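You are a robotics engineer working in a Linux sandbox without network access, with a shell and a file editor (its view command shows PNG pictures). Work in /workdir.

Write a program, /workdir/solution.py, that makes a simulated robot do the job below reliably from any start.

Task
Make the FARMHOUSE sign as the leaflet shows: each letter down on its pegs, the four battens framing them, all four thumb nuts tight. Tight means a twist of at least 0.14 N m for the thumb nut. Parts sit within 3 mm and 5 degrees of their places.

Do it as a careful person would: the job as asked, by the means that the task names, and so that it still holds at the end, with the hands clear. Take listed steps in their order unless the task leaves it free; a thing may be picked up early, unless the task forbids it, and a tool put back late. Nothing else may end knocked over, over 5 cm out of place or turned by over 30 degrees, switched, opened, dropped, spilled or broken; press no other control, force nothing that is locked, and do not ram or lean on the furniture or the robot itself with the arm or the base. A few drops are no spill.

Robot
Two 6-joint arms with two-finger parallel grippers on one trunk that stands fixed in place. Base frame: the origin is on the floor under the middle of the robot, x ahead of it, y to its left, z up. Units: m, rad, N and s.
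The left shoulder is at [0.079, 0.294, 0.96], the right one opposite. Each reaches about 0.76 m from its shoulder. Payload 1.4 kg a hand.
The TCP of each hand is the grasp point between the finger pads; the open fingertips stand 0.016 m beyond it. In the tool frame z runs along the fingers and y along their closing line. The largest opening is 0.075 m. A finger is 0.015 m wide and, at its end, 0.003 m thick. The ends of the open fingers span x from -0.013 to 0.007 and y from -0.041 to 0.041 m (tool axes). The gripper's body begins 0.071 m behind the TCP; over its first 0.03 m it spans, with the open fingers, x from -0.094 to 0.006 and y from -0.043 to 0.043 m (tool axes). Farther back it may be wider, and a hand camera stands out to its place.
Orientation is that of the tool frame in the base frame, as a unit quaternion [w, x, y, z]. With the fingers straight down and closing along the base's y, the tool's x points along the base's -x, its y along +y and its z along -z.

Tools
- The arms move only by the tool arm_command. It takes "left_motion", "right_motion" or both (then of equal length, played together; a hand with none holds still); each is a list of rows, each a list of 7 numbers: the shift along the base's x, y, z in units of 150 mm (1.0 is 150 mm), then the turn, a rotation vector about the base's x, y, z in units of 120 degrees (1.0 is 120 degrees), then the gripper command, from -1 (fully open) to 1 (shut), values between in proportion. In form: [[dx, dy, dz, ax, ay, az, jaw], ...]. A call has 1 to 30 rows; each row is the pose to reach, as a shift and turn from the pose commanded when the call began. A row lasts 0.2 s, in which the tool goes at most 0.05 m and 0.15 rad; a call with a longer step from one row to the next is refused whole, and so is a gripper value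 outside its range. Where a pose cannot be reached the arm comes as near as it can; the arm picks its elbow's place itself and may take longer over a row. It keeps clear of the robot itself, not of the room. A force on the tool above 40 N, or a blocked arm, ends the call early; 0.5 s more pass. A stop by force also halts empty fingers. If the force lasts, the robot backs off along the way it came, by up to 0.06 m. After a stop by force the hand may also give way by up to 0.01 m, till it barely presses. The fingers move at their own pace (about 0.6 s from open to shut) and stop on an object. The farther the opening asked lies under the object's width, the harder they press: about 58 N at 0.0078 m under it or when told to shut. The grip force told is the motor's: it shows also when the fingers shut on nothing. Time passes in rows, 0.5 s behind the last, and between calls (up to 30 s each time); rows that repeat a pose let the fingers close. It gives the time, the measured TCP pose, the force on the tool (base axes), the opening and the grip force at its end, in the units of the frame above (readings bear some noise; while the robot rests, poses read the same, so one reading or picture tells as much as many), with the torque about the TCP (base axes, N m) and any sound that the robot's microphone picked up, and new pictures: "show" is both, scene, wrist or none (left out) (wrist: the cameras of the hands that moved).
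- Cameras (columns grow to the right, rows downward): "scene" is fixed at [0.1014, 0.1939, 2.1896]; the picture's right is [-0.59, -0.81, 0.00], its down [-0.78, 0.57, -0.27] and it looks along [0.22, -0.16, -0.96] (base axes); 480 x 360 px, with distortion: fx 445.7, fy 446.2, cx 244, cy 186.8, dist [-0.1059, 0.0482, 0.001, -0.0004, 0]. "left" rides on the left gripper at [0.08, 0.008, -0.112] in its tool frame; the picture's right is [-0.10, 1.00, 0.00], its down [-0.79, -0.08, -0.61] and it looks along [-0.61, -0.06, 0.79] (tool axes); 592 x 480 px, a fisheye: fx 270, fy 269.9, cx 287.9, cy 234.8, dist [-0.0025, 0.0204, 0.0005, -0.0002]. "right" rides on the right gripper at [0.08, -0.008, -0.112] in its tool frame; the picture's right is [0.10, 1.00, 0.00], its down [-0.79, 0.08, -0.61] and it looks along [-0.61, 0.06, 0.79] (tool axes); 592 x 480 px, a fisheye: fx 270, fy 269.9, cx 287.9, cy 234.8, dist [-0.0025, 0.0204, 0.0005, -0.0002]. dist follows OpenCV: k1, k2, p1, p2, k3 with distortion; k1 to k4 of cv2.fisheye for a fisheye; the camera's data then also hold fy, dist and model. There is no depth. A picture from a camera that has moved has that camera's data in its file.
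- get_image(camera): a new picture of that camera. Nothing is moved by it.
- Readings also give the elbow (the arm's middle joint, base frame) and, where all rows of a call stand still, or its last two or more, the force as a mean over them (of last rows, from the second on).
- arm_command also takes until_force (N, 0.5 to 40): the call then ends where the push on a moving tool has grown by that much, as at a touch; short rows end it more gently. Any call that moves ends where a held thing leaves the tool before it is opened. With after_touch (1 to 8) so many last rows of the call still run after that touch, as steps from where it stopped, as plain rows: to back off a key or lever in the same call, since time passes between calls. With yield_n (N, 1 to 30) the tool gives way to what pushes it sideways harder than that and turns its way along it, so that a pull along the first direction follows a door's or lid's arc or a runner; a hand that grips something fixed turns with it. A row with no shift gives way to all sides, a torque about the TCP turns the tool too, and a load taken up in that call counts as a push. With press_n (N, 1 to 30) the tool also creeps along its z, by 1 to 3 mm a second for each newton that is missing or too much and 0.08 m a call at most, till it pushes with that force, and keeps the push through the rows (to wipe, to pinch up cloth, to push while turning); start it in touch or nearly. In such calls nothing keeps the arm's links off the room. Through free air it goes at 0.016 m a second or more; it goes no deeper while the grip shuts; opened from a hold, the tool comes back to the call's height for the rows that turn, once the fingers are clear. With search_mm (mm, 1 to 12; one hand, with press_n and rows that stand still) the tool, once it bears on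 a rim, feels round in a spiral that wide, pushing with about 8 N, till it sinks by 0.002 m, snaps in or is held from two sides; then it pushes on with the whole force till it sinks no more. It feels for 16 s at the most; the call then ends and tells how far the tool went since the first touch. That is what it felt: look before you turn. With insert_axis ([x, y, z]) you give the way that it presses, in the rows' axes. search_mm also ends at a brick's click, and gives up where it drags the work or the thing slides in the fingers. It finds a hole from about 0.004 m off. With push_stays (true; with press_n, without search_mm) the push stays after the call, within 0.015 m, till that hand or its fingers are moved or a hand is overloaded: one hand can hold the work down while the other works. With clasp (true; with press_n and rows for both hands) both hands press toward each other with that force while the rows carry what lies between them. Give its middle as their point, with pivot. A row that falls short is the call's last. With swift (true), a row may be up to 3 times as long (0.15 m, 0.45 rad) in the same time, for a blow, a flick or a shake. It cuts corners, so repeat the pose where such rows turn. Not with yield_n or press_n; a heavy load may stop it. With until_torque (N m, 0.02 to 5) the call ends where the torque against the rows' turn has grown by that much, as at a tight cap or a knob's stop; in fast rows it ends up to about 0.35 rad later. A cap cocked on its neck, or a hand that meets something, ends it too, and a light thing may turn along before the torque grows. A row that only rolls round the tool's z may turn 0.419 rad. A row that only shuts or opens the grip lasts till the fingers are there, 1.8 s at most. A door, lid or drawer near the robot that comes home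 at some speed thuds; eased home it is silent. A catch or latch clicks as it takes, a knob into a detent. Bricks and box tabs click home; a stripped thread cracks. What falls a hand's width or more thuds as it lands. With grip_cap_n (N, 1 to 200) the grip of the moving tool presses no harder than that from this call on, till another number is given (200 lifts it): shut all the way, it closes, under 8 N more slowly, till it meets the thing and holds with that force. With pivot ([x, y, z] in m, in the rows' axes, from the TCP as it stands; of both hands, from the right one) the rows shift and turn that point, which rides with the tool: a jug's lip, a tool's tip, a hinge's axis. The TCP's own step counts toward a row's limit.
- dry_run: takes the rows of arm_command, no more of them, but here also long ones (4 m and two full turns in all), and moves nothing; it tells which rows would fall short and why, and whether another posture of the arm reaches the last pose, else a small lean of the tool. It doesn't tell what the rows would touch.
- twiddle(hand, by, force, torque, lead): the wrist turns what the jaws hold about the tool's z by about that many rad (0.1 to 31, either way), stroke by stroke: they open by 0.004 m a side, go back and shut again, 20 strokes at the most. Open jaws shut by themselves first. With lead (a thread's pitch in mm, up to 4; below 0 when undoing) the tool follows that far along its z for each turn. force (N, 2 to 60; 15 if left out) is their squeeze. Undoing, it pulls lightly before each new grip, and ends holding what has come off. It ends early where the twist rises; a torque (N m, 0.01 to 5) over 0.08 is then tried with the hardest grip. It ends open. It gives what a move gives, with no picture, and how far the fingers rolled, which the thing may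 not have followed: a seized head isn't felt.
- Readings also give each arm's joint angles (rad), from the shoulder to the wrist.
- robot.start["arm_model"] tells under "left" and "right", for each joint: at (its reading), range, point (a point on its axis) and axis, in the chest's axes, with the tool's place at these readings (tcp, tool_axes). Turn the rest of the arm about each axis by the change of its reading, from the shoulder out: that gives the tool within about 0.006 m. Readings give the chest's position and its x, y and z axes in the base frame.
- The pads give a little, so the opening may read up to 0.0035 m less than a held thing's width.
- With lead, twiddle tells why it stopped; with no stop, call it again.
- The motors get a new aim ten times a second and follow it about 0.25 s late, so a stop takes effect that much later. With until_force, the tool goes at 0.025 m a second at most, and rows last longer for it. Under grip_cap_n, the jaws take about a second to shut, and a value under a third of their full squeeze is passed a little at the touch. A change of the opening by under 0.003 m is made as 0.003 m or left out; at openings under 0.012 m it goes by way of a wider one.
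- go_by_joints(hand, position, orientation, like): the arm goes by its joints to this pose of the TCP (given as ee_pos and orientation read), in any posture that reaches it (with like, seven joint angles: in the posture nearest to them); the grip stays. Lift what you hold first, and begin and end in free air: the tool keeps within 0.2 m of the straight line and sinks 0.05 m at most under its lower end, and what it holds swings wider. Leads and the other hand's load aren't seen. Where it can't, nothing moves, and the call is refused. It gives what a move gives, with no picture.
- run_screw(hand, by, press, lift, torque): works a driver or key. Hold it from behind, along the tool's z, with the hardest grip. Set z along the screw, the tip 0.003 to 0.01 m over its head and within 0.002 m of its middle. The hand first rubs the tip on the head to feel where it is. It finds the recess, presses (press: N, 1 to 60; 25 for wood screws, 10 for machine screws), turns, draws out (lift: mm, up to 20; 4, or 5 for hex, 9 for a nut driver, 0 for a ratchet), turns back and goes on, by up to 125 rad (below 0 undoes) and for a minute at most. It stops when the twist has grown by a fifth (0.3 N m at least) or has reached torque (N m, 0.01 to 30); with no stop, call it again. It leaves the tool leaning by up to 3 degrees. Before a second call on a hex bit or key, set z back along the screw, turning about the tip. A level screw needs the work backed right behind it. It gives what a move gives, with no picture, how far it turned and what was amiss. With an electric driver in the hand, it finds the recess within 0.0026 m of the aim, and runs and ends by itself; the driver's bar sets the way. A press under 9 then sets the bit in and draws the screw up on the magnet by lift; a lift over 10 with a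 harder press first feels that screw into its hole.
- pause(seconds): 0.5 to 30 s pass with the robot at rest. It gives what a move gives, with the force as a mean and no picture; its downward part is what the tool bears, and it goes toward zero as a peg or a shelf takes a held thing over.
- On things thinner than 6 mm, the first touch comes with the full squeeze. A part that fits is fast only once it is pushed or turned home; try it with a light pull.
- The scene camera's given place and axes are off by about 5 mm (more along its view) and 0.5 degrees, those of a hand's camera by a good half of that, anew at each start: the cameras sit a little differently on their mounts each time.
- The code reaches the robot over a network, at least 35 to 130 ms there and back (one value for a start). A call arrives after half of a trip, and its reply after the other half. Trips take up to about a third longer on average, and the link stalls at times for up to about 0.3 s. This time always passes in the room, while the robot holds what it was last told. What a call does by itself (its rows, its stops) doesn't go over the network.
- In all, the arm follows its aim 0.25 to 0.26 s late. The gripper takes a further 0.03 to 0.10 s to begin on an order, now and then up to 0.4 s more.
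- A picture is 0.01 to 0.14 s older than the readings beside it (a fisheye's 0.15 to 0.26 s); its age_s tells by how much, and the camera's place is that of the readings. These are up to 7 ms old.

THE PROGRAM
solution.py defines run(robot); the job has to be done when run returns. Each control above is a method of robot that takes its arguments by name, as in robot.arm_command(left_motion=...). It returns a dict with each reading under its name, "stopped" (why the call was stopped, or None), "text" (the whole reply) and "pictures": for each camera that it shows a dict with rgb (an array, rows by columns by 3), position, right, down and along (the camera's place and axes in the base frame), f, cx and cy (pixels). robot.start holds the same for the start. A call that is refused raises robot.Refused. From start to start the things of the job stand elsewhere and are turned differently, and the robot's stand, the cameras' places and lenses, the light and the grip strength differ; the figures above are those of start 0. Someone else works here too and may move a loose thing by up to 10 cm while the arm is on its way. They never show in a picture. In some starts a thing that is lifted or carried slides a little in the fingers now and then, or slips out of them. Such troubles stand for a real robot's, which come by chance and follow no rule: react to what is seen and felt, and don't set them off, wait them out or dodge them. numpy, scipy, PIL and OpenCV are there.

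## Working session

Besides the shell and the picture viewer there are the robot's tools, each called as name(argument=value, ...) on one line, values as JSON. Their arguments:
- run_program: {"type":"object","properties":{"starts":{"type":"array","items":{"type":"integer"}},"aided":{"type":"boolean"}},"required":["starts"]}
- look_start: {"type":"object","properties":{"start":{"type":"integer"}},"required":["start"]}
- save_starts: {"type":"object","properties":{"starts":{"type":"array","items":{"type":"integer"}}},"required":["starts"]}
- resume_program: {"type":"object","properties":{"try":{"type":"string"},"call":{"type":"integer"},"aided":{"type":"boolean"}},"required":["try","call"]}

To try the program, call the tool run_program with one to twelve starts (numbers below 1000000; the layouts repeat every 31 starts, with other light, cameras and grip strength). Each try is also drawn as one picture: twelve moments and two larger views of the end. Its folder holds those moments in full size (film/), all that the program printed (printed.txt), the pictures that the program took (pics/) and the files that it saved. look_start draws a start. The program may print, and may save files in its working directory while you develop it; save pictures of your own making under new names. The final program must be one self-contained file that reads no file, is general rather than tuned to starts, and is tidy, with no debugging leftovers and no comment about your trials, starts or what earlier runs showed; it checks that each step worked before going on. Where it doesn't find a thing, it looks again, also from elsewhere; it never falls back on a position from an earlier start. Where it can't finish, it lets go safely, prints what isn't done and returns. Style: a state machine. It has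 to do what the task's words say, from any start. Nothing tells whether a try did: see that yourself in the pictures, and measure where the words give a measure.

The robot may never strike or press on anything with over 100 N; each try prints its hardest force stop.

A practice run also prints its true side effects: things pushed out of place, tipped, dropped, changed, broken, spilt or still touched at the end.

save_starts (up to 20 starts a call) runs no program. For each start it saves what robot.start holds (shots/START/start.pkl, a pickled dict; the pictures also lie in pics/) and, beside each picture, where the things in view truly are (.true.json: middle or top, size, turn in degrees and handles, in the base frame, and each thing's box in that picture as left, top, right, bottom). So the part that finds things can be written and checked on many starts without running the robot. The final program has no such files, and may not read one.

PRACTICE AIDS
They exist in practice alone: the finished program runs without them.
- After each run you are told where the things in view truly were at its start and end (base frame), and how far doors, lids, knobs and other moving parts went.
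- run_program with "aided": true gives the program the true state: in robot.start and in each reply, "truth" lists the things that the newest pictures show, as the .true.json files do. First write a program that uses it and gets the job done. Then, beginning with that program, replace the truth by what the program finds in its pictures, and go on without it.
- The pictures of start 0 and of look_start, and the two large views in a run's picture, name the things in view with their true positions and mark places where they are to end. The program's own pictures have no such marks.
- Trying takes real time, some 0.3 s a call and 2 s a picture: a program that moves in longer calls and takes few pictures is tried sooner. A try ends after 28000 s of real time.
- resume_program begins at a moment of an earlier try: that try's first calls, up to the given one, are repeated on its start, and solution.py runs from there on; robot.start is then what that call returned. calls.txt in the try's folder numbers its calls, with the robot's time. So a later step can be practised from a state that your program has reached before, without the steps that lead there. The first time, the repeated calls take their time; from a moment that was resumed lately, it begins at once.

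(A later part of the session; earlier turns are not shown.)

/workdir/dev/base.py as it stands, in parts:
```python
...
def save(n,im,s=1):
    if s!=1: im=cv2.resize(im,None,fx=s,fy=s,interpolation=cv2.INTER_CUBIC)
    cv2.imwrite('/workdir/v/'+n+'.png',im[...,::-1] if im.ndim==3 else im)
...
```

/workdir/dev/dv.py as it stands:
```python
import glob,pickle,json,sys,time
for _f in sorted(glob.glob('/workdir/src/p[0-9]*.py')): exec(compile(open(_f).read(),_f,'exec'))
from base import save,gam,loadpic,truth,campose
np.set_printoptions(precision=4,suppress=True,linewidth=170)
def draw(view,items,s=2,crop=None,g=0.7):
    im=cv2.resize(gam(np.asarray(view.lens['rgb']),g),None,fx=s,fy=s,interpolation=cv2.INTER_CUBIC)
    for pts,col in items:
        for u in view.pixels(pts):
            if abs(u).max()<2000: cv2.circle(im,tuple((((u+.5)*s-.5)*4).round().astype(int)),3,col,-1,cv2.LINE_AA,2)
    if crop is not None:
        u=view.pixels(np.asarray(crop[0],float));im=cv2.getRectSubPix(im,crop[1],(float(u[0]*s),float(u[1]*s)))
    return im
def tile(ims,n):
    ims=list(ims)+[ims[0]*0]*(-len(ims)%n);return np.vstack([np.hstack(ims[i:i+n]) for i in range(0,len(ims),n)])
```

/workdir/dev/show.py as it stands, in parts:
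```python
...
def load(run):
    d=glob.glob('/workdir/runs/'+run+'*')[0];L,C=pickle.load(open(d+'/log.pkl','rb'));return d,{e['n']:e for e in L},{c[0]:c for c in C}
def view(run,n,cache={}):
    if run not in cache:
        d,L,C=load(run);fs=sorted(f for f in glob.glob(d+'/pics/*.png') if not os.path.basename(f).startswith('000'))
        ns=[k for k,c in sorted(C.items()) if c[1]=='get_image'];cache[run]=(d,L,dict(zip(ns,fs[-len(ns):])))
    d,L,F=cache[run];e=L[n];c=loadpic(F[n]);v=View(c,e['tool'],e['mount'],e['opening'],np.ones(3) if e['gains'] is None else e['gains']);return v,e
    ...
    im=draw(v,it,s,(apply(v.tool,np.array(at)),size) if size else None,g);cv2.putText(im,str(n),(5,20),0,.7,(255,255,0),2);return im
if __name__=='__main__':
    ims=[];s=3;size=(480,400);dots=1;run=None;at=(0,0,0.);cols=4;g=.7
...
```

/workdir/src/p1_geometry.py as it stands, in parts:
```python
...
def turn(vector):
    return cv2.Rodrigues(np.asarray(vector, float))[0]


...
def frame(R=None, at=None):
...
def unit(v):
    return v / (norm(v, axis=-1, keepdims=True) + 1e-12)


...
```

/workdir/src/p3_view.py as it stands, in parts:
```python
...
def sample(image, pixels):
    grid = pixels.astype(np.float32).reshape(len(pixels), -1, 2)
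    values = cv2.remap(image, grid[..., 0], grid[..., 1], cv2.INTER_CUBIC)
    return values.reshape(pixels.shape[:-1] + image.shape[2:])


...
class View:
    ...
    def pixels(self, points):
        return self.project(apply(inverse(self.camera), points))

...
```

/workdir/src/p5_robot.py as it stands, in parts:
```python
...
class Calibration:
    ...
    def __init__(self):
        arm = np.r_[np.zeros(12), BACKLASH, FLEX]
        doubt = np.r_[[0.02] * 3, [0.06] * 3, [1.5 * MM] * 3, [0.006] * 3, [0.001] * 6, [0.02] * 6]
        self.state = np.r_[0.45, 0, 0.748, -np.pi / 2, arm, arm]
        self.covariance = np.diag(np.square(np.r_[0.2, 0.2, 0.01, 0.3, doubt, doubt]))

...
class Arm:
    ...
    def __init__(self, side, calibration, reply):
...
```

```bash
cd /workdir; cat src/p8_job.py
```

```text
# ---------------------------------------------------------------- the job

ENGAGE = {"letter": PEG_HEIGHT, "short batten": STUD_HEIGHT, "long batten": STUD_HEIGHT - LONG.height / 2,
          "nut": STUD_HEIGHT - LONG.height}
TOLERANCE = 1.1 * MM
MOST_FAILURES = 8
STROKE_GRASP = frame(pointing(0, SCREWING_PITCH)) @ frame(at=-PAD)
STROKE_HEIGHT, STROKE_OPENING = LONG.height + 20 * MM, NUT.WIDTH + 16 * MM
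LOOSE_TURNS, TWIST = 4.2, 0.27


class Job:
    """The state machine: each state is a method that returns the next one."""

    def __init__(self, robot):
        self.robot = robot
        self.cell = Cell(robot)
        self.body, self.table, self.planner = self.cell.body, self.cell.table, self.cell.planner
        self.plan = None
        self.attempts, self.pinned, self.grasps = 0, set(), {}
        self.aims = {}
        self.troubles = 0

    def run(self, state):
        while state:
            try:
                state = state()
            except (Trouble, self.robot.Refused) as trouble:
                print(f"{state.__name__}: {trouble}")
                self.troubles += 1
                state = self.recover if self.troubles < 60 else None

    def wake(self):
        """Finds the board with each hand's camera."""
        for arm in self.cell.arms:
            self.body.take_command(arm)
            for x, y in ((0.33, 0.15), (0.4, 0.1), (0.28, 0.1)):
                if self.cell.see(arm).tied:
                    break
                self.cell.travel({arm: inverse(self.cell.calibration.board)
                                  @ frame(pointing(0), (x, -y * arm.outward, 0.97))})
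            else:
                print("The board is not in sight.")
                return self.finish
        return self.calibrate

    def calibrate(self):
        """Looks at the board in several postures, which tells how far each arm's readings are off."""
        for arm in self.cell.arms:
            side = arm.outward
            for x, distance, yaw in ((0.18, 0.28, 0), (0.2, 0.22, 55), (0.12, 0.2, -30), (0.18, 0.2, 90)):
                self.cell.look_at(arm, (side * x, -0.01, 0), distance, (90 + side * yaw) * DEG)
        return self.survey

    def survey(self):
        """Looks over the table until no part is missing."""
        for spots, wanted in ((SURVEY[:6], self.table.parts), (SURVEY[6:], self.table.open_parts())):
            for arm in self.cell.arms[::-1]:
                for x, y in spots:
                    spot = (arm.outward * x, y, MAT_Z)
                    view = any(part.pose is None for part in wanted) and self.cell.look_at(arm, spot, 0.22)
                    if view:
                        self.table.search(view, spot, 0.14)
        return self.choose

    def seek(self):
        """Looks for the missing parts where they were last seen, then everywhere."""
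        for part in self.table.missing():
            for distance, yaw in ((0.26, None), (0.22, 30 * DEG), (0.22, 150 * DEG)):
                if part.pose is None and part.last_seen is not None:
                    spot = np.r_[part.last_seen[:2], MAT_Z]
                    arm = min(self.cell.arms, key=lambda arm: -arm.outward * spot[0])
                    view = self.cell.look_at(arm, spot, distance, yaw)
                    for floor in (MAT_Z, 8 * MM):
                        if view and part.pose is None:
                            self.table.search(view, spot, 0.15, floor)
            part.last_seen = None
        return self.survey if any(part.pose is None for part in self.table.open_parts()) else self.choose

    def choose(self):
        """Picks the next part of the present step and plans its way."""
        parts = self.table.open_parts()
        if not parts:
            return self.tighten
        if max(part.failures for part in parts) > MOST_FAILURES:
            return self.finish
        known = [part for part in parts if part.pose is not None]
        if len(known) < len(parts):
            for part in parts:
                part.failures += 2 * (part.pose is None)
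            return self.seek
        for part in known:
            part.pose = resting(part.shape, part.pose)
        if known[0].shape is NUT:
            return self.choose_nut
        known.sort(key=lambda part: part.pose[1, 3] if part.shape is LONG else abs(PLACES[part.shape][0][0, 3]))
        for part in known:
            self.plan = self.planner.direct(part, part.pose)
            if self.plan and self.plan.cost < 2 + part.failures:
                return self.vet
        self.plan = min(filter(None, map(self.planner.plan, known)), key=lambda plan: plan.cost, default=None)
        return self.vet if self.plan else self.finish

    def choose_nut(self):
        """Picks the nut that lies nearest to a free stud, and plans its way once it is known how it lies."""
        def distance(part):
            return min(norm(place[:2, 3] - part.pose[:2, 3]) for place in self.table.free_places(NUT))

        part = min(self.table.open_parts(), key=lambda part: distance(part) + 0.05 * part.failures)
        if not part.inspected:
            self.plan = Plan(part, {}, part.pose, None, 0)
            return self.inspect
        self.plan = self.planner.plan(part)
        if not self.plan:
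            part.failures += 2
            part.forget()
        return self.vet if self.plan else self.choose

    def inspect(self):
        """Looks at a nut from several sides till it is plain which way up it lies."""
        part, sights, total = self.plan.part, [], 0
        for _ in range(3):
            arm, tool = self.planner.side_view(part, sights) or (None, None)
            if arm is None:
                break
            self.cell.travel({arm: tool})
            self.body.jaws({arm: STROKE_OPENING})
            view = self.cell.see(arm)
            fits = fit_nut_all_ways(view, part.pose[:3, 3], self.table.solids(but=part))
            sights.append(unit(view.eye - part.pose[:3, 3]))
            total = total + np.array([fit.closeness for fit in fits])
            best = fits[total.argmax()]
            if max(fit.share for fit in fits) < 0.6:
                raise Lost(part)
            part.pose = resting(NUT, best.pose)
            others = [score for score, fit in zip(total, fits) if fit.pose[:3, 2] @ best.pose[:3, 2] < np.cos(45 * DEG)]
            if total.max() > max(others) + 0.9:
                break
        part.inspected = True
        return self.choose

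    def vet(self):
        """Has the robot confirm that it can take the plan's poses."""
        plan = self.plan
        for arm, hold in plan.holds.items():
            for tool in (plan.part.pose @ hold.coming, plan.goal @ hold.tool):
                if not self.body.allows(arm, tool) or not self.body.allows(arm, shift(z=HOVER) @ tool):
                    return self.choose
        return self.approach

    def approach(self):
        """Brings the open hands over the part and measures it from there."""
        part, holds = self.plan.part, self.plan.holds
        planned = part.pose
        self.cell.travel({arm: shift(z=HOVER) @ planned @ hold.coming for arm, hold in holds.items()})
        self.body.jaws({arm: hold.opening for arm, hold in holds.items()})
        for height in (19 * MM, 0):
            views = self.cell.locate(part, holds)
            for arm, hold in holds.items():
                if height:
                    self.cell.check_neighbours(views[arm], part)
                change = six(inverse(planned @ hold.coming) @ part.pose @ hold.coming)
                if norm(change[:3]) > 12 * MM or norm(change[3:]) > 10 * DEG:
                    raise Trouble(f"the {part.shape.name} lies otherwise than planned")
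            self.aims = {arm: shift(z=height) @ part.pose @ hold.coming @ views[arm].to_arm for arm, hold in holds.items()}
            self.body.settle(self.aims, 2.5 * MM + height / 4)
        return self.grip

    def grip(self):
        """Shuts the fingers, lifts the part a little and measures how it sits in them."""
        part, holds = self.plan.part, self.plan.holds
        pressed = {arm: shift(z=-2 * MM) @ self.aims[arm] for arm, hold in holds.items() if hold.pressed}
        if pressed:
            self.body.move(pressed, 0.003, push=-3 * UP)
        misses = {arm: six(inverse(pressed.get(arm, self.aims[arm])) @ arm.tool) * [1, 0, 1, 0, 1, 0] for arm in holds}
        self.body.jaws(dict.fromkeys(holds, 0.0))
        if any(abs(arm.opening - hold.width) > 8 * MM for arm, hold in holds.items()):
            raise Trouble(f"the fingers missed the {part.shape.name}")
        self.cell.load = part
        self.cell.held = {arm: inverse(hold.tool @ small(misses[arm])) for arm, hold in holds.items()}
        self.body.move({arm: shift(z=25 * MM) @ arm.tool for arm in holds}, 0.01, free=False)
        self.attempts, self.pinned = 0, set()
        return self.carry

    def sight_load(self):
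        """Measures the held part, and keeps for each arm the tool's pose in that part's frame."""
        cell = self.cell
        views = cell.locate(cell.load, list(cell.held), IN_HAND)
        self.grasps = {arm: inverse(cell.held[arm]) @ view.to_arm for arm, view in views.items()}

    def tools_for(self, pose):
        return {arm: pose @ grasp for arm, grasp in self.grasps.items()}

    def carry(self):
        """Takes the part over its goal."""
        plan = self.plan
        self.sight_load()
        if any(np.isinf(self.planner.put_cost(arm, plan.part, plan.goal, inverse(grasp), arm.opening - 3 * MM, 1.5 * GIVE))
               for arm, grasp in self.cell.held.items()):
            raise Trouble(f"the {plan.part.shape.name} sits otherwise in the fingers than planned")
        self.take_over(shift(z=10 * MM + (0 if plan.place is None else ENGAGE[plan.part.shape.kind])) @ plan.goal)
        return self.lay_down if plan.place is None else self.align

    def take_over(self, above):
        if len(self.grasps) == 1:
            self.cell.travel(self.tools_for(above))
            return
        height = STUD_HEIGHT + 18 * MM + LONG.height / 2
        for pose in (self.cell.load.pose, above):
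            self.body.move(self.tools_for(shift(z=height - pose[2, 3]) @ pose), 0.012, free=False)

    def lay_down(self):
        """Sets the part down at its stop on the mat."""
        for height, push in ((6 * MM, None), (0, -1.5 * UP)):
            self.sight_load()
            self.body.move(self.tools_for(shift(z=height) @ self.plan.goal), 0.005, free=False, push=push)
        return self.release

    def holes(self, pose):
        """The lower ends of the held part's holes at a pose."""
        shape = self.plan.part.shape
        return apply(pose, at_height(shape.holes, 0 if shape is LONG else -shape.height / 2))

    def align(self):
        """Steers the holes over their pegs or studs, just above the tips."""
        part = self.plan.part
        dither = 1.2 * MM * (self.attempts > 0) * np.array([np.cos(2.4 * self.attempts), np.sin(2.4 * self.attempts)])
        tips = shift(*dither, ENGAGE[part.shape.kind]) @ self.plan.goal
        for step in range(6):
            self.sight_load()
            steer = self.steer_one if len(self.grasps) == 1 else self.steer_two
            if steer(tips, TOLERANCE + 0.25 * MM * max(step - 1, 0)):
                break
        else:
            self.sight_load()
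        return self.engage if part.shape is NUT else self.insert

    def steer_one(self, tips, tolerance):
        """Corrects one hand so that its shoulder alone will lower the holes onto the tips; True if they are there."""
        (arm,), pose = self.grasps, self.plan.part.pose
        holes = self.holes(pose)
        rates = arm.rates(holes.mean(0))
        slope = rates[:3, 1] / rates[2, 1]
        errors = self.holes(tips) - holes
        height = -errors[:, 2].mean()
        misses = (errors + slope * height)[:, :2]
        worst = norm(misses, axis=1).max()
        if not 1.5 * MM < height < 7 * MM or worst > 5 * MM or np.ptp(errors[:, 2]) > 2.5 * MM:
            self.body.move(self.tools_for(shift(*(slope * 4 * MM)) @ tips), 0.003)
        elif worst > tolerance:
            wanted = np.r_[misses.mean(0), wrap(yaw_of(tips) - yaw_of(pose))]
            rates = np.r_[rates[:2] - np.outer(slope[:2], rates[2]), rates[5:]]
            self.body.follow({arm: [arm.joints + np.r_[0, 0, 0, np.linalg.solve(rates[:, 3:], 0.8 * wanted)]]})
        else:
            return True
        return False

    def steer_two(self, tips, tolerance):
        """Corrects the hands whose end of a long batten is not on its stud yet; True if those ends are over the tips."""
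        pose = self.plan.part.pose
        errors = self.holes(shift(z=4 * MM) @ tips) - self.holes(pose)
        loose = {arm: errors[self.cell.end_of(arm, pose)] for arm in self.grasps if arm not in self.pinned}
        if all(norm(error[:2]) < tolerance and abs(error[2]) < 2.5 * MM for error in loose.values()):
            return True
        self.body.move({arm: shift(*error) @ arm.tool for arm, error in loose.items()}, 0.003, free=False)
        return False

    def press_on(self, arms):
        """Lowers the holes onto the tips and presses lightly; gives the tools' poses for holes at the tips."""
        over = self.tools_for(shift(z=ENGAGE[self.plan.part.shape.kind]) @ self.plan.goal)
        paths = {}
        for arm in arms:
            drop = min(over[arm][2, 3] - arm.tool[2, 3], -0.5 * MM)
            rate = arm.rates(self.holes(self.plan.part.pose).mean(0))[2, 1]
            paths[arm] = (list(np.linspace(arm.joints, arm.joints + np.eye(6)[1] * drop / rate, 4)[1:])
                          if len(over) == 1 else arm.line(arm.tool, shift(z=drop) @ arm.tool, 0.002))
        self.body.follow(paths, push=-5 * UP)
        return over

    def insert(self):
        """Presses the holes onto their pins, stirring where they stand on the tips."""
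        loose = [arm for arm in self.grasps if arm not in self.pinned]
        over = self.press_on(loose)
        for force in (0, 1.5, 2.2):
            if force:
                self.body.stir(loose, force, 0.12 * force * (len(over) == 1))
            self.pinned |= {arm for arm in loose if arm.tool[2, 3] < over[arm][2, 3] - 4.5 * MM}
            loose = [arm for arm in loose if arm not in self.pinned]
            if not loose:
                return self.seat
        return self.retry

    def seat(self):
        """Pushes the part down along its pins, and eases it where it catches."""
        home = self.tools_for(self.plan.goal)
        high = list(home)
        for force in (0, 2, 3.2):
            if force:
                self.body.move({arm: shift(z=2 * MM) @ arm.tool for arm in high}, 0.003, push=-2.5 * UP)
                self.body.stir(high, force, 0)
            self.body.move({arm: home[arm] for arm in high}, 0.004, push=-5 * UP)
            high = [arm for arm, tool in home.items() if arm.tool[2, 3] > tool[2, 3] + 4 * MM]
            if not high:
                return self.release
        self.pinned = set()
        return self.retry

    def engage(self):
        """Sets the nut on its stud, gives it a first turn and tries it with a light pull."""
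        cell, plan = self.cell, self.plan
        (arm, grasp), = self.grasps.items()
        self.press_on([arm])
        self.body.stir([arm], 1.5, 0)
        held, cell.held, cell.load = cell.held, {}, None
        plan.part.pose = plan.part.place = plan.place
        path = self.planner.swing(arm, plan.place, grasp, arm.tool[2, 3] - 3 * MM, NUT_YAW)
        self.body.follow({arm: path[::-1]}, free=False)
        low = arm.tool
        self.body.move({arm: shift(z=6 * MM) @ low}, 0.003, free=False)
        if arm.tool[2, 3] < low[2, 3] + 3 * MM:
            self.body.move({arm: low}, 0.003, free=False)
            return self.run_down
        cell.held, cell.load, plan.part.place = held, plan.part, None
        self.body.move({arm: shift(z=12 * MM) @ arm.tool}, 0.004, free=False)
        return self.retry

    def strokes(self, arm, part, turns, squeeze):
        """Turns a nut stroke by stroke, with a grip so light that it slips once the nut is seated."""
        path = self.planner.swing(arm, part.place, STROKE_GRASP, STROKE_HEIGHT)
        for _ in range(max(round(turns * 2 * np.pi / max(path[-1][5] - path[0][5], 1)), 1)):
            self.body.stroke(arm, path, STROKE_OPENING, squeeze)
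            if arm.opening < NUT.WIDTH - 5 * MM:
                raise Lost(part)
        self.body.jaws({arm: STROKE_OPENING})
        return path

    def run_down(self):
        """Runs the nut down to just above the batten, so that the frame stays level for the other nuts."""
        (arm,) = self.grasps
        self.strokes(arm, self.plan.part, LOOSE_TURNS, 15)
        self.body.move({arm: shift(z=HOVER) @ arm.tool}, 0.01)
        self.cell.calibration.loosen_board(1 * MM)
        return self.choose

    def tighten(self):
        """Runs the next nut home and tightens it."""
        loose = [part for part in self.table.parts if part.shape is NUT and not part.tight]
        part = min(loose, key=lambda part: (part.failures > MOST_FAILURES, part.place[0, 3]), default=None)
        if part is None or part.failures > MOST_FAILURES:
            return self.finish
        self.plan = Plan(part, {}, part.place, part.place, 0)
        arm = max(self.cell.arms, key=lambda arm: arm.outward * part.place[0, 3])
        start = arm.tool_at(self.planner.swing(arm, part.place, STROKE_GRASP, STROKE_HEIGHT)[0])
        self.cell.travel({arm: shift(z=HOVER) @ start})
        self.body.jaws({arm: STROKE_OPENING})
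        self.body.move({arm: start @ self.cell.see(arm).to_arm}, 0.007)
        for turns in (1.9, 0.7, 1.3, 2):
            path = self.strokes(arm, part, turns, 25)
            self.body.follow({arm: path[:5]}, free=False)
            part.tight = self.wrench(arm, part.place, max(-arm.twist, 0.11) + TWIST)
            if part.tight:
                break
            self.body.follow({arm: path[:1]}, free=False)
        self.body.move({arm: shift(z=HOVER) @ arm.tool}, 0.01)
        self.cell.calibration.loosen_board(1 * MM)
        part.failures += 3 * (not part.tight)
        return self.tighten

    def wrench(self, arm, place, twist):
        """Turns a nut on with the hardest grip, in small steps; True if the wrist comes to bear that twist."""
        self.body.jaws({arm: 0.0})
        start, step = arm.q[5], 0.035
        while arm.twist < twist and start - arm.q[5] < 1.1 and step < 0.3:
            before = arm.q[5]
            turning = np.linalg.solve(arm.rates(place[:3, 3]), [0, 0, 0, 0, 0, -step])
            self.body.send({arm: [arm.command + turning] * 2})
            step = 0.035 + (before - arm.q[5]) * (1.5 if arm.twist < twist - TWIST / 2 else 0.6)
        reached = arm.twist >= twist
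        self.body.relax([arm])
        self.body.jaws({arm: STROKE_OPENING})
        return reached

    def retry(self):
        """Lifts the holes that have not gone on back over the tips."""
        over = self.tools_for(shift(z=ENGAGE[self.plan.part.shape.kind] + 9 * MM) @ self.plan.goal)
        self.body.move({arm: tool for arm, tool in over.items() if arm not in self.pinned}, 0.005, free=False)
        self.attempts += 1
        if self.attempts > 8:
            raise Trouble(f"the {self.plan.part.shape.name} does not go onto its pins")
        return self.align

    def release(self):
        """Lets go and draws the hands up."""
        cell, arms = self.cell, list(self.cell.held)
        self.body.relax(arms)
        self.body.jaws({arm: min(arm.opening + 8 * MM, FULL_OPENING) for arm in arms})
        cell.load.pose = self.plan.goal
        cell.load, cell.held = None, {}
        self.body.move({arm: shift(z=HOVER) @ arm.tool for arm in arms}, 0.01)
        return self.check

    def check(self):
        """Measures where the part has come to lie."""
        part, goal = self.plan.part, self.plan.goal
        if part.shape is NUT:
            part.pose, part.inspected = resting(NUT, goal), False
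            return self.choose
        self.cell.locate(part, self.plan.holds)
        self.cell.calibration.loosen_board(0.5 * MM)
        if self.plan.place is not None:
            if norm((self.holes(part.pose) - self.holes(goal)) * [1, 1, 0.6], axis=1).max() > 2.5 * MM:
                raise Trouble(f"the {part.shape.name} is not down on its place")
            part.pose, part.place = goal, self.plan.place
        return self.choose

    def recover(self):
        """Frees the hands after a step that did not work."""
        cell = self.cell
        if self.plan:
            self.plan.part.failures += 1
            self.planner.tried += [(arm.side, aim) for arm, aim in self.aims.items()]
        self.aims = {}
        if cell.held and min(arm.opening for arm in cell.held) > 8 * MM:
            return self.set_aside
        return self.let_go

    def set_aside(self):
        """Lays a part that is still in the fingers on a free spot, by the readings alone."""
        cell, held = self.cell, self.cell.held
        cell.load.pose = next(arm.tool @ grasp for arm, grasp in held.items())
        self.plan = self.planner.set_aside(cell.load, held)
        if self.plan and self.plan.part.failures <= MOST_FAILURES + 2:
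            self.grasps = {arm: inverse(grasp) for arm, grasp in held.items()}
            self.body.move({arm: shift(z=HOVER) @ arm.tool for arm in held}, 0.01, free=False)
            cell.load.pose = next(arm.tool @ grasp for arm, grasp in held.items())
            self.take_over(shift(z=20 * MM) @ self.plan.goal)
            self.body.move(self.tools_for(self.plan.goal), 0.004, free=False)
        return self.let_go

    def let_go(self):
        """Opens the fingers and draws the hands up; what they held has to be found again."""
        cell = self.cell
        if cell.load:
            cell.load.pose = next(arm.tool @ grasp for arm, grasp in cell.held.items())
            cell.load.forget()
        cell.load, cell.held = None, {}
        busy = [arm for arm in cell.arms if arm not in cell.parked]
        for arm in busy:
            if arm.jaw > 0.9:
                self.body.relax([arm])
                self.body.jaws({arm: min(arm.opening + 10 * MM, FULL_OPENING)})
        for arm in busy:
            if arm.tool[2, 3] < 60 * MM:
                self.body.move({arm: shift(z=HOVER) @ arm.tool})
        return self.choose

    def finish(self):
        """Clears the hands and tells what is not done."""
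        for arm in self.cell.arms:
            self.cell.park(arm)
        left = [part.shape.name for part in self.table.parts if part.place is None or part.shape is NUT and not part.tight]
        print("Not done: " + ", ".join(left) if left else "The sign is finished.")
        return None


def run(robot):
    job = Job(robot)
    job.run(job.wake)
```

```bash
cd /workdir; cat dev/nh3.py; ls runs | tail -8; for d in runs/025*; do echo $d; grep -E "ways|inspect|!!|nut" $d/trace.txt | head -40; done; cat dev/base.py | head -60
```

```text
from dv import *
from harness import note,mm,ST
import dv
def hook(job,R):
    cell,body,tb=job.cell,job.body,job.table
    job.wake();job.calibrate();job.survey()
    f0=dv.fit_nut_all_ways
    def f(view,c,solids=()):
        fits=f0(view,c,solids);cl=np.array([x.closeness for x in fits])
        if ST[0]=='inspect': note('    ways a%.0f'%(np.arccos(unit(view.eye-c)[2])/DEG),mm(c,0),'%.2f'%cl[0],*['%.2f@%d'%(cl[1+18*i:19+18*i].max(),20*cl[1+18*i:19+18*i].argmax()) for i in range(3)],'%.2f'%cl[-1])
        return fits
    dv.fit_nut_all_ways=f
    nuts=[p for p in tb.parts if p.shape is NUT and p.pose is not None]
    for p in sorted(nuts,key=lambda p:p.pose[0,3]):
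        try:
            job.plan=Plan(p,{},p.pose,None,0);job.inspect();note('NUT',mm(p.pose[:3,3],0),'tilt%.0f'%(tilt_of(p.pose)/DEG))
        except Trouble as t: note('T',t)
023_start0
024_start0
025_start14
025_start17
025_start2
025_start25
025_start26
025_start9
runs/025_start14
inspect 50 t106 rt148 
    ways a62 (-463,142,-9) 0.67 0.69@280 0.67@260 0.65@100 0.69
    ways a64 (-465,145,-9) 0.70 0.67@0 0.63@0 0.58@0 0.64
    ways a65 (-466,146,-9) 0.49 0.56@200 0.59@200 0.57@220 0.60
inspect 61 t132 rt177 
    ways a63 (-366,225,-9) 0.72 0.67@280 0.64@280 0.64@80 0.57
    ways a64 (-364,223,-9) 0.76 0.64@340 0.62@340 0.60@340 0.58
    ways a64 (-362,227,-9) 0.72 0.65@220 0.61@220 0.58@220 0.58
inspect 72 t158 rt209 
    ways a60 (359,71,-1) 0.78 0.68@220 0.69@220 0.55@220 0.64
    ways a59 (358,71,-1) 0.77 0.68@320 0.55@160 0.59@140 0.57
    ways a57 (360,69,-1) 0.78 0.68@160 0.72@160 0.57@340 0.54
inspect 85 t191 rt245 
    ways a59 (427,112,-1) 0.76 0.67@220 0.66@220 0.52@60 0.55
    ways a59 (426,111,-1) 0.74 0.70@320 0.63@340 0.53@140 0.51
    ways a73 (429,111,-1) 0.59 0.51@180 0.54@140 0.58@180 0.47
runs/025_start17
inspect 51 t105 rt147 
    ways a64 (-471,110,-8) 0.33 0.64@300 0.58@280 0.49@120 0.35
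    ways a66 (-469,104,-7) 0.33 0.71@160 0.58@200 0.60@200 0.52
    ways a65 (-471,110,-7) 0.42 0.65@320 0.59@40 0.67@340 0.47
inspect 62 t133 rt178 
    ways a64 (-346,168,-1) 0.74 0.64@280 0.47@0 0.49@100 0.57
    ways a65 (-346,163,-1) 0.73 0.61@0 0.58@0 0.62@0 0.57
    ways a65 (-342,167,-1) 0.72 0.62@200 0.53@160 0.58@20 0.40
inspect 74 t160 rt206 
    ways a59 (254,253,-9) 0.77 0.70@300 0.65@300 0.63@140 0.56
    ways a68 (258,256,-9) 0.19 0.25@40 0.23@60 0.21@40 0.11
!! Lost the thumb nut does not show where it should be 83
T the thumb nut does not show where it should be
inspect 83 t181 rt232 
    ways a60 (412,1,-1) 0.78 0.68@220 0.58@220 0.51@20 0.50
    ways a58 (408,-1,-1) 0.75 0.65@320 0.41@280 0.37@140 0.21
    ways a66 (413,2,-1) 0.64 0.56@180 0.54@60 0.62@160 0.52
runs/025_start2
inspect 49 t103 rt147 
    ways a62 (-376,203,-9) 0.65 0.69@280 0.55@260 0.63@100 0.47
    ways a64 (-376,197,-7) 0.65 0.70@340 0.65@340 0.64@160 0.69
    ways a63 (-374,204,-9) 0.65 0.68@200 0.62@180 0.55@20 0.66
inspect 59 t128 rt176 
    ways a66 (-273,324,-9) 0.68 0.51@220 0.58@220 0.53@60 0.57
    ways a69 (-270,328,-9) 0.08 0.14@120 0.16@120 0.15@160 0.08
!! Lost the thumb nut does not show where it should be 66
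T the thumb nut does not show where it should be
inspect 66 t143 rt196 
    ways a60 (258,-157,-1) 0.55 0.60@180 0.50@180 0.47@160 0.36
    ways a66 (254,-160,1) 0.59 0.50@320 0.50@340 0.45@340 0.48
    ways a22 (261,-162,-1) 0.43 0.54@20 0.49@300 0.50@120 0.38
inspect 78 t174 rt232 
    ways a61 (349,244,-9) 0.74 0.72@280 0.64@280 0.57@100 0.60
    ways a66 (351,245,-9) 0.69 0.55@200 0.56@220 0.60@200 0.54
    ways a66 (346,246,-9) 0.65 0.46@160 0.46@340 0.44@340 0.47
runs/025_start25
inspect 49 t98 rt141 
    ways a62 (-423,-166,-1) 0.68 0.54@220 0.61@200 0.46@320 0.52
    ways a63 (-424,-167,-1) 0.64 0.57@180 0.49@300 0.54@180 0.51
    ways a35 (-427,-166,-1) 0.87 0.74@280 0.67@280 0.64@120 0.75
inspect 59 t121 rt170 
    ways a62 (-288,204,-9) 0.71 0.70@280 0.58@100 0.72@80 0.70
    ways a65 (-283,198,-6) 0.14 0.20@0 0.19@260 0.25@300 0.13
!! Lost the thumb nut does not show where it should be 66
T the thumb nut does not show where it should be
inspect 66 t136 rt187 
    ways a60 (366,220,-9) 0.73 0.71@280 0.64@280 0.56@100 0.61
    ways a69 (364,221,-9) 0.64 0.50@160 0.55@180 0.63@220 0.53
    ways a66 (367,222,-9) 0.71 0.59@160 0.46@80 0.43@320 0.41
inspect 78 t166 rt221 
    ways a60 (448,197,-9) 0.68 0.71@280 0.68@280 0.65@100 0.69
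    ways a68 (449,198,-7) 0.58 0.58@200 0.53@120 0.51@20 0.49
    ways a65 (450,202,-9) 0.61 0.56@340 0.53@340 0.49@160 0.56
runs/025_start26
inspect 50 t100 rt142 
    ways a62 (-469,159,-9) 0.68 0.72@260 0.54@240 0.67@60 0.68
    ways a62 (-474,158,-7) 0.70 0.54@140 0.53@320 0.52@140 0.33
    ways a64 (-470,162,-9) 0.63 0.63@180 0.56@180 0.62@0 0.65
inspect 61 t123 rt171 
    ways a62 (-206,198,-9) 0.16 0.43@300 0.46@340 0.33@60 0.17
!! Lost the thumb nut does not show where it should be 65
T the thumb nut does not show where it should be
inspect 65 t132 rt180 
    ways a60 (287,276,-9) 0.76 0.68@300 0.57@120 0.56@120 0.56
    ways a69 (292,275,-9) 0.18 0.28@220 0.26@140 0.25@40 0.20
!! Lost the thumb nut does not show where it should be 73
T the thumb nut does not show where it should be
inspect 73 t153 rt201 
    ways a59 (415,-144,-1) 0.80 0.68@160 0.66@160 0.57@160 0.55
    ways a66 (417,-146,-1) 0.70 0.55@300 0.56@340 0.52@120 0.58
    ways a47 (419,-149,-1) 0.80 0.74@240 0.74@260 0.64@60 0.60
runs/025_start9
inspect 52 t107 rt152 
    ways a63 (-355,-53,-1) 0.72 0.55@220 0.50@200 0.62@40 0.37
    ways a62 (-356,-55,-1) 0.01 0.06@0 0.07@60 0.06@140 0.06
!! Lost the thumb nut does not show where it should be 59
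T the thumb nut does not show where it should be
inspect 59 t123 rt170 
    ways a77 (-309,254,-9) 0.53 0.42@240 0.42@60 0.32@60 0.39
    ways a76 (-311,257,-9) 0.21 0.43@0 0.51@0 0.28@320 0.16
    ways a80 (-310,263,-8) 0.50 0.42@340 0.52@20 0.36@100 0.41
inspect 70 t147 rt202 
    ways a61 (309,96,-1) 0.72 0.62@260 0.54@240 0.48@240 0.50
    ways a61 (307,95,-1) 0.80 0.65@140 0.56@140 0.55@140 0.51
    ways a68 (309,96,-1) 0.68 0.49@180 0.53@160 0.63@200 0.53
inspect 83 t177 rt237 
    ways a61 (421,30,-1) 0.75 0.66@220 0.67@220 0.51@220 0.60
    ways a61 (421,30,-1) 0.80 0.72@140 0.55@20 0.53@140 0.52
    ways a67 (424,29,-1) 0.67 0.62@180 0.59@160 0.64@180 0.54
import numpy as np, cv2, pickle, json, glob, os, time
from scipy.spatial.transform import Rotation as Rot
np.set_printoptions(precision=4,suppress=True,linewidth=170)
def quat(q): return Rot.from_quat([q[1],q[2],q[3],q[0]]).as_matrix()
def rot(v): return cv2.Rodrigues(np.asarray(v,float))[0]
def logr(R): return Rot.from_matrix(R).as_rotvec()
def T(R=None,p=None):
    M=np.eye(4)
    if R is not None: M[:3,:3]=R
    if p is not None: M[:3,3]=p
    return M
def inv(M): return T(M[:3,:3].T,-M[:3,:3].T@M[:3,3])
def app(M,P): return np.asarray(P)@M[:3,:3].T+M[:3,3]
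DOWN=np.diag([-1.,1,-1])
D=np.radians
def ori(yaw=0,pitch=0,roll=0): return rot([0,0,D(yaw)])@rot([0,-D(pitch),0])@rot([D(roll),0,0])@DOWN
AX=np.array([[0,0,1.],[0,1,0],[0,1,0],[0,1,0],[1,0,0],[0,0,1]])
PT=np.array([[0.06,0,0],[0.08,0,0],[0.08,0,0.264],[0.325,0,0.324],[0.325,0,0.25],[0.325,0,0.25]])
TCP0=T(DOWN,[0.281,0,0.0837])
def base(h): return np.array([0,0.3 if h=='left' else -0.3,0.96])
def fk(h,q,jac=False):
    M=T(None,base(h));ax=[];pt=[]
    for j in range(6):
        ax.append(M[:3,:3]@AX[j]);pt.append(app(M,PT[j]))
        R=rot(AX[j]*q[j]);M=M@T(R,PT[j]-R@PT[j])
    M=M@TCP0
    if jac:
        ax=np.array(ax);return M,np.vstack([np.cross(ax,M[:3,3]-np.array(pt)).T,ax.T])
    return M
def ik(h,M):
    R=M[:3,:3]@DOWN; W=M[:3,3]-base(h)+R@(PT[5]-TCP0[:3,3])
    q1=np.arctan2(W[1],W[0]-0.06); r=np.hypot(W[1],W[0]-0.06)
    Q=rot([0,0,-q1])@R
    phi=np.arctan2(Q[0,2],Q[2,2]); q5=-np.arcsin(Q[1,2]); q6=np.arctan2(Q[1,0],Q[1,1])
    x=r-0.02+0.074*np.sin(phi); z=W[2]+0.074*np.cos(phi)
    a=0.264;b=np.hypot(.245,.06);d=np.hypot(x,z)
    if d>a+b: return None
    q2=np.arctan2(x,z)-np.arccos((a*a+d*d-b*b)/(2*a*d))
    q3=np.pi-np.arccos((a*a+b*b-d*d)/(2*a*b))-np.arctan2(.245,.06)
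    return np.array([q1,q2,q3,phi-q2-q3,q5,q6])
def joints(h,r):
    q=np.array(r[h+'_joint angles'])[[0,1,3,4,5,6]]-np.array([0,0,1,1,1,0])*np.pi/2
    return q*(np.array([-1,1,1,1,1,1]) if h=='left' else np.array([1,1,1,1,-1,-1]))
def pose(h,r): return T(quat(r[h+'_orientation']),r[h+'_ee_pos'])
def campose(c):
    R=np.array([c['right'],c['down'],c['along']]).T
    u,_,v=np.linalg.svd(R); return T(u@v,c['position'])
def proj(c,P):
    P=np.asarray(P,float);k=c['dist']
    if c['model']=='fisheye':
        r=np.hypot(P[...,0],P[...,1])+1e-12;t=np.arctan2(r,P[...,2]);t2=t*t
        s=t*(1+t2*(k[0]+t2*(k[1]+t2*(k[2]+t2*k[3]))))/r
        x,y=P[...,0]*s,P[...,1]*s
    else:
        a,b=P[...,0]/P[...,2],P[...,1]/P[...,2];r2=a*a+b*b;s=1+r2*(k[0]+r2*(k[1]+r2*k[4]))
        x=a*s+2*k[2]*a*b+k[3]*(r2+2*a*a);y=b*s+k[2]*(r2+2*b*b)+2*k[3]*a*b
    return np.stack([x*c['f']+c['cx'],y*c['fy']+c['cy']],-1)
def rays(c,uv):
    uv=np.asarray(uv,float);k=c['dist']
    x=(uv[...,0]-c['cx'])/c['f'];y=(uv[...,1]-c['cy'])/c['fy'];r=np.hypot(x,y)+1e-12;t=r.copy()
```

```bash
cd /workdir/dev; cat > n5.py <<'E'
from show import *
import re
def cases(run):
    d=glob.glob('/workdir/runs/'+run)[0];out=[];n=None
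    for l in open(d+'/trace.txt'):
        m=re.match(r'\s+see (\d+)',l)
        if m: n=int(m[1])
        m=re.match(r'\s+ways a(\d+) \((.*?)\)',l)
        if m: out.append((n,np.array(eval(m[2]))*MM))
    return out
RUNS=['025_start%d'%s for s in (2,9,14,17,25,26)]
if __name__=='__main__':
  for k,rs in enumerate((RUNS[:3],RUNS[3:])):
    ims=[]
    for r in rs:
        for n,c in cases(r):
            v,e=view(r,n);im=draw(v,[(c[None],(255,0,0))],3,(c,(230,200)),.55)
            cv2.putText(im,'%s %d %s %s'%(r[9:],n,e['side'][0],'T' if e['tied'] else ''),(3,15),0,.5,(255,255,0),1);ims.append(im)
    save('o%d'%k,tile(ims,7))
E
python3 n5.py
```

```text
(no output)
```

View /workdir/v/o0.png

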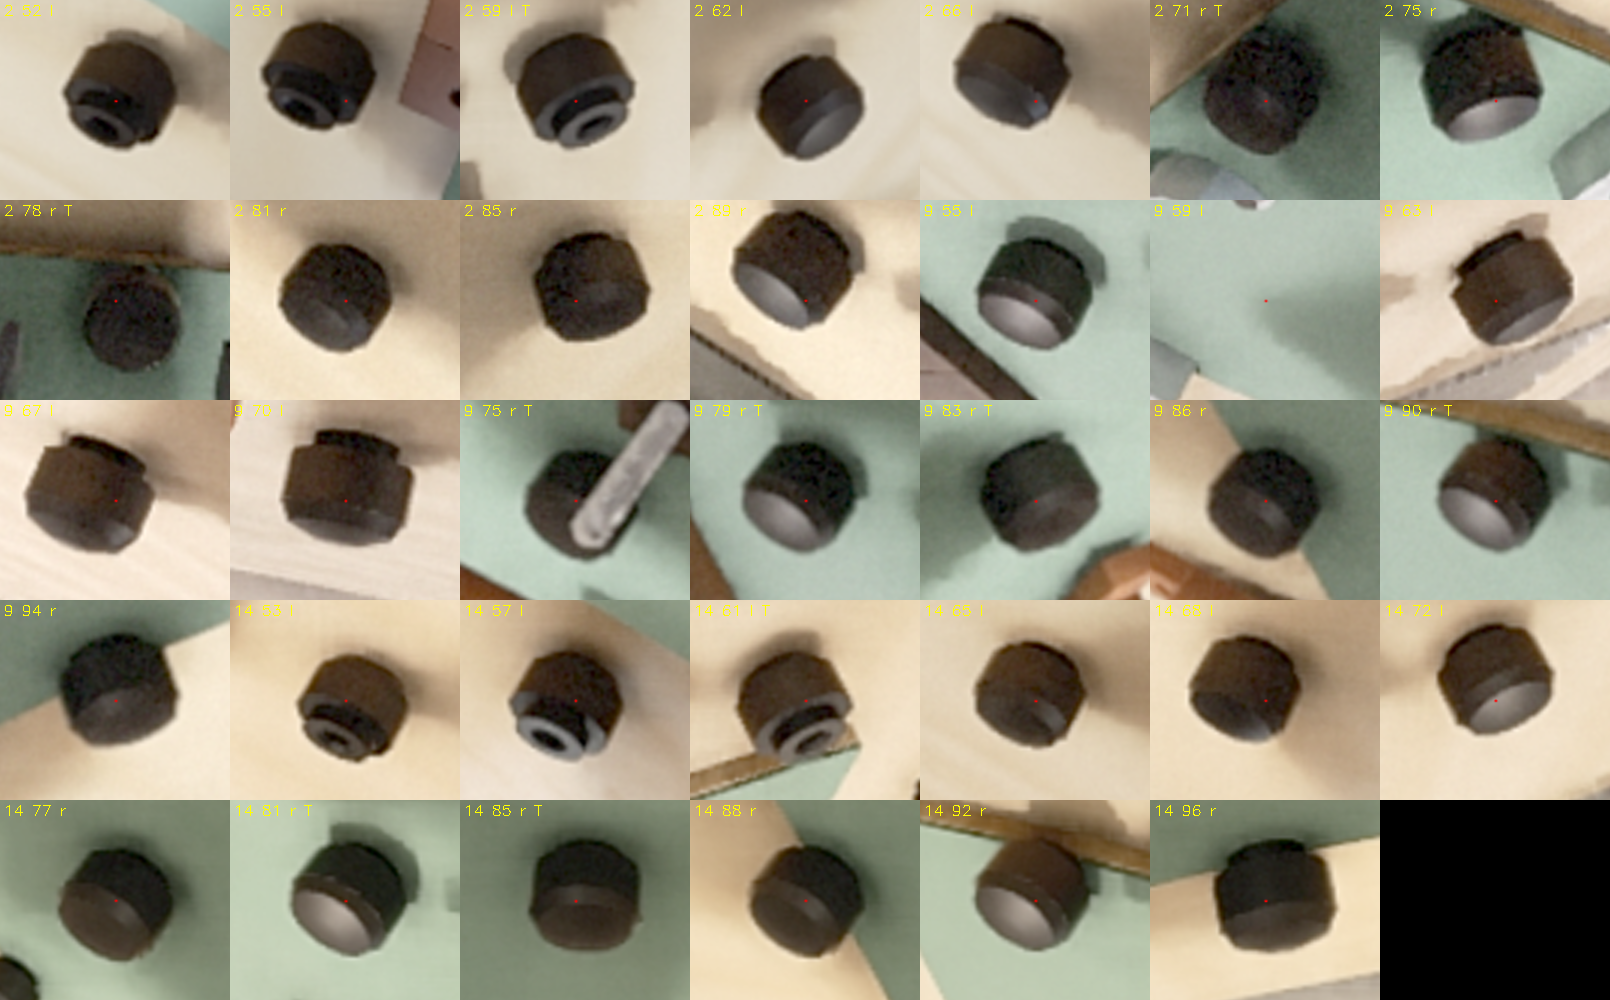

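View /workdir/v/o1.png

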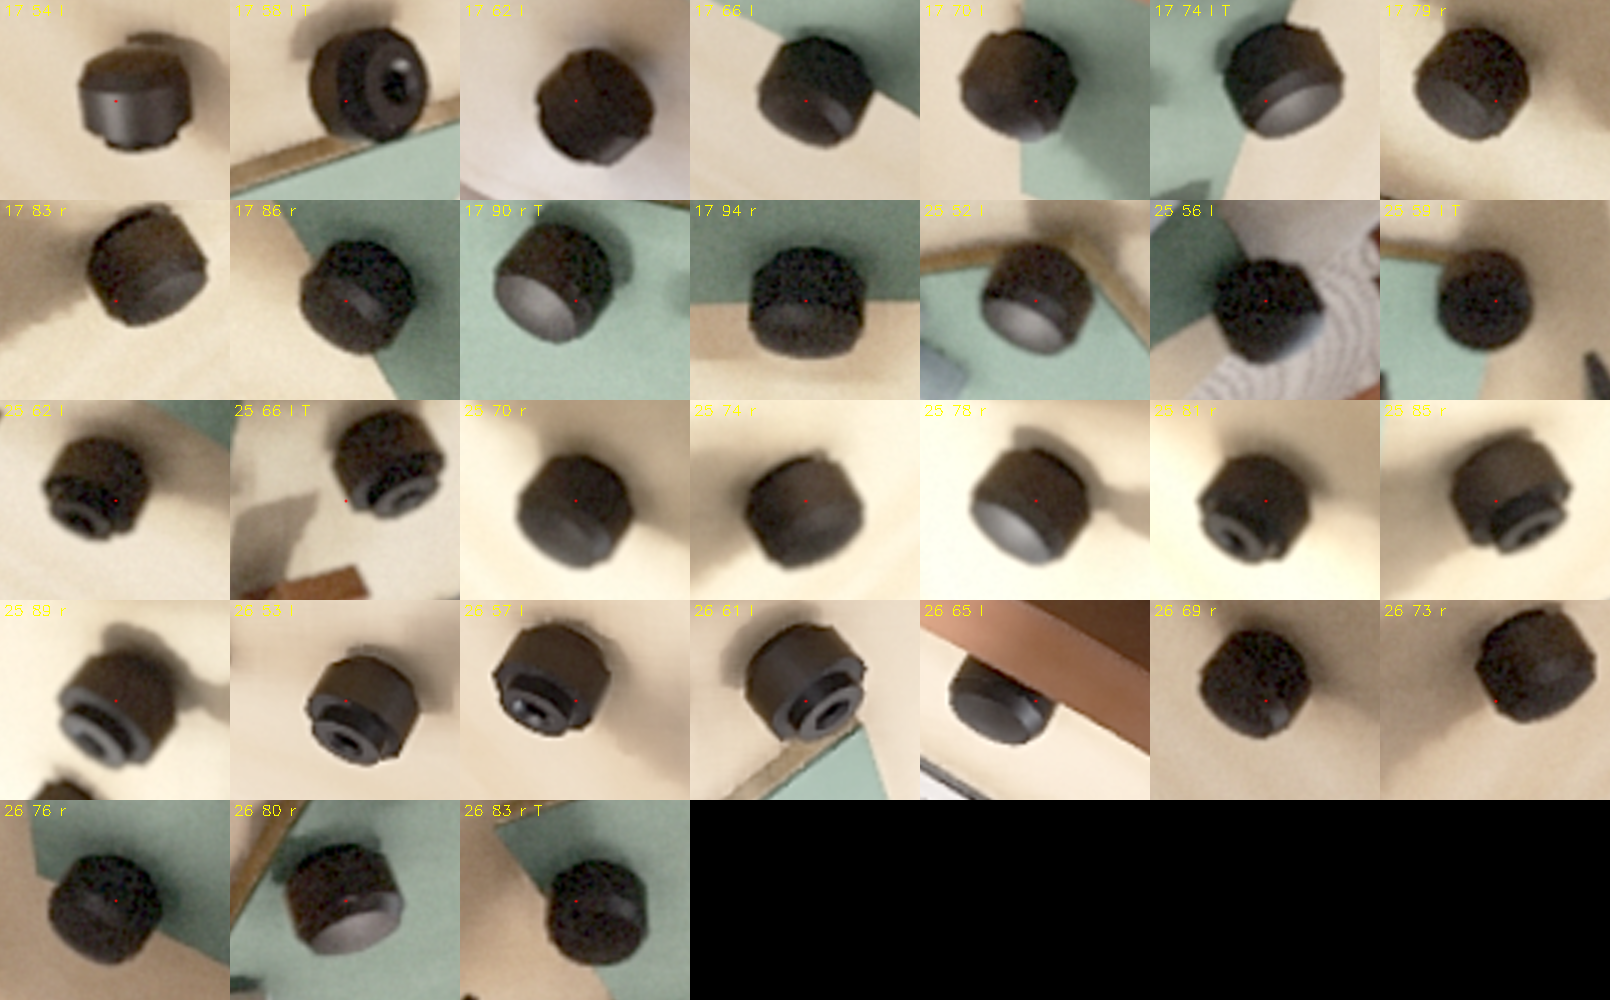

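```bash
cd /workdir/dev; cat > n6.py <<'E'
from n5 import *
import dv
INV={(2,52),(2,55),(2,59),(14,53),(14,57),(14,61),(25,62),(25,66),(25,81),(25,85),(25,89),(26,53),(26,57),(26,61)}
TIL={(17,54),(17,58),(17,62)};BAD={(9,59),(9,75),(26,65)}
def facing(view,centre,reach,cell):
    ahead=unit(view.eye-centre);right=unit(np.cross(UP,ahead)+1e-9);plane=np.array([right,np.cross(ahead,right)])
    steps=np.arange(-round(reach/cell),round(reach/cell)+1)*cell
    pts=centre+steps[None,:,None]*plane[0]+steps[:,None,None]*plane[1]
    return pts,sample(view.level,view.pixels(pts))
def spot(view,centre):
    pts,lv=facing(view,centre,34*MM,1*MM)
    r=np.hypot(*np.mgrid[-15:16,-15:16]);k=(r>12.5)*(r<15.5)/((r>12.5)*(r<15.5)).sum()-(r<9.5)/(r<9.5).sum()
    s=cv2.matchTemplate(np.log(lv),np.float32(k),cv2.TM_CCORR);_,b,_,(c,ro)=cv2.minMaxLoc(s)
    return pts[ro+15,c+15],b
DATA=[]
for r in RUNS:
    for n,c in cases(r):
        k=(int(r[9:]),n);v,e=view(r,n);p,b=spot(v,c)
        DATA.append((k,v,p,'bad' if k in BAD else 'inv' if k in INV else 'til' if k in TIL else 'up',b))
def setshape(x):
    R,zl,zc,rt,zt,rc,zb=x;Nut.BODIES=[[(R,zl),(R,zc),(rt,zt)],[(rc,zb),(rc,zl)]];NUT.__init__()
def fitk(v,p,lab):
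    pose=frame(turn([0,np.pi*(lab=='inv'),0]),p)
    return v.fit(NUT.edges,pose,[7*MM]*3+[.03]*3,(6,4,3,2,2))
if __name__=='__main__':
    print([(d[0],round(d[4],2)) for d in DATA])
    G=[d for d in DATA if d[3] in('up','inv')]
    def sc(x):
        setshape(x);c=np.array([fitk(v,p,l).closeness for k,v,p,l,b in G]);i=np.array([d[3]=='inv' for d in G]);return c[i].mean(),c[~i].mean()
    x=np.array([10.5,-3.5,6,8.6,9,6.5,-9]);best=sc(x);print(best)
    for step in(1,.5,.25):
      for rep in range(2):
        for i in(1,2,3,4,5,6):
            for s in(step,-step):
                y=x.copy();y[i]+=s;t=sc(y)
                if sum(t)>sum(best): x,best=y,t;break
        print(x,best,flush=True)
E
time python3 n6.py
```

```text
[((2, 52), 1.82), ((2, 55), 1.73), ((2, 59), 1.71), ((2, 62), 1.58), ((2, 66), 1.63), ((2, 71), 0.83), ((2, 75), 1.37), ((2, 78), 0.73), ((2, 81), 1.67), ((2, 85), 1.66), ((2, 89), 1.7), ((9, 55), 1.38), ((9, 59), 0.34), ((9, 63), 1.53), ((9, 67), 1.7), ((9, 70), 1.73), ((9, 75), 0.85), ((9, 79), 1.41), ((9, 83), 1.45), ((9, 86), 1.32), ((9, 90), 1.15), ((9, 94), 1.51), ((14, 53), 1.75), ((14, 57), 1.57), ((14, 61), 1.47), ((14, 65), 1.62), ((14, 68), 1.65), ((14, 72), 1.53), ((14, 77), 1.2), ((14, 81), 1.43), ((14, 85), 1.08), ((14, 88), 1.38), ((14, 92), 1.05), ((14, 96), 1.64), ((17, 54), 1.35), ((17, 58), 1.6), ((17, 62), 1.78), ((17, 66), 1.68), ((17, 70), 1.58), ((17, 74), 1.5), ((17, 79), 1.59), ((17, 83), 1.66), ((17, 86), 1.36), ((17, 90), 1.27), ((17, 94), 1.38), ((25, 52), 1.07), ((25, 56), 1.52), ((25, 59), 1.5), ((25, 62), 1.74), ((25, 66), 1.74), ((25, 70), 1.7), ((25, 74), 1.7), ((25, 78), 1.68), ((25, 81), 1.82), ((25, 85), 1.72), ((25, 89), 1.76), ((26, 53), 1.65), ((26, 57), 1.72), ((26, 61), 1.49), ((26, 65), 1.09), ((26, 69),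 1.57), ((26, 73), 1.6), ((26, 76), 1.21), ((26, 80), 1.21), ((26, 83), 1.46)]
(np.float64(0.6047949057715728), np.float64(0.6914286539022888))
[10.5 -3.5  6.   8.6  9.   5.5 -8. ] (np.float64(0.7033369431216059), np.float64(0.7527696734142806))
[10.5 -3.5  6.   8.6  9.   6.5 -8. ] (np.float64(0.7267410810509782), np.float64(0.7937812471254674))
[10.5 -3.5  5.5  8.1  9.   6.5 -8. ] (np.float64(0.7768999692432), np.float64(0.7977996344839192))
[10.5 -3.5  5.5  8.1  9.   6.5 -8. ] (np.float64(0.7768999692432), np.float64(0.7977996344839192))
[10.5  -3.5   5.5   8.1   9.    6.5  -7.75] (np.float64(0.7880092496704866), np.float64(0.7970506814190691))
[10.5  -3.5   5.5   8.35  8.75  6.75 -7.75] (np.float64(0.8043597714487951), np.float64(0.8285961488090781))
real	0m33.068s
user	0m32.986s
sys	0m0.216s
```

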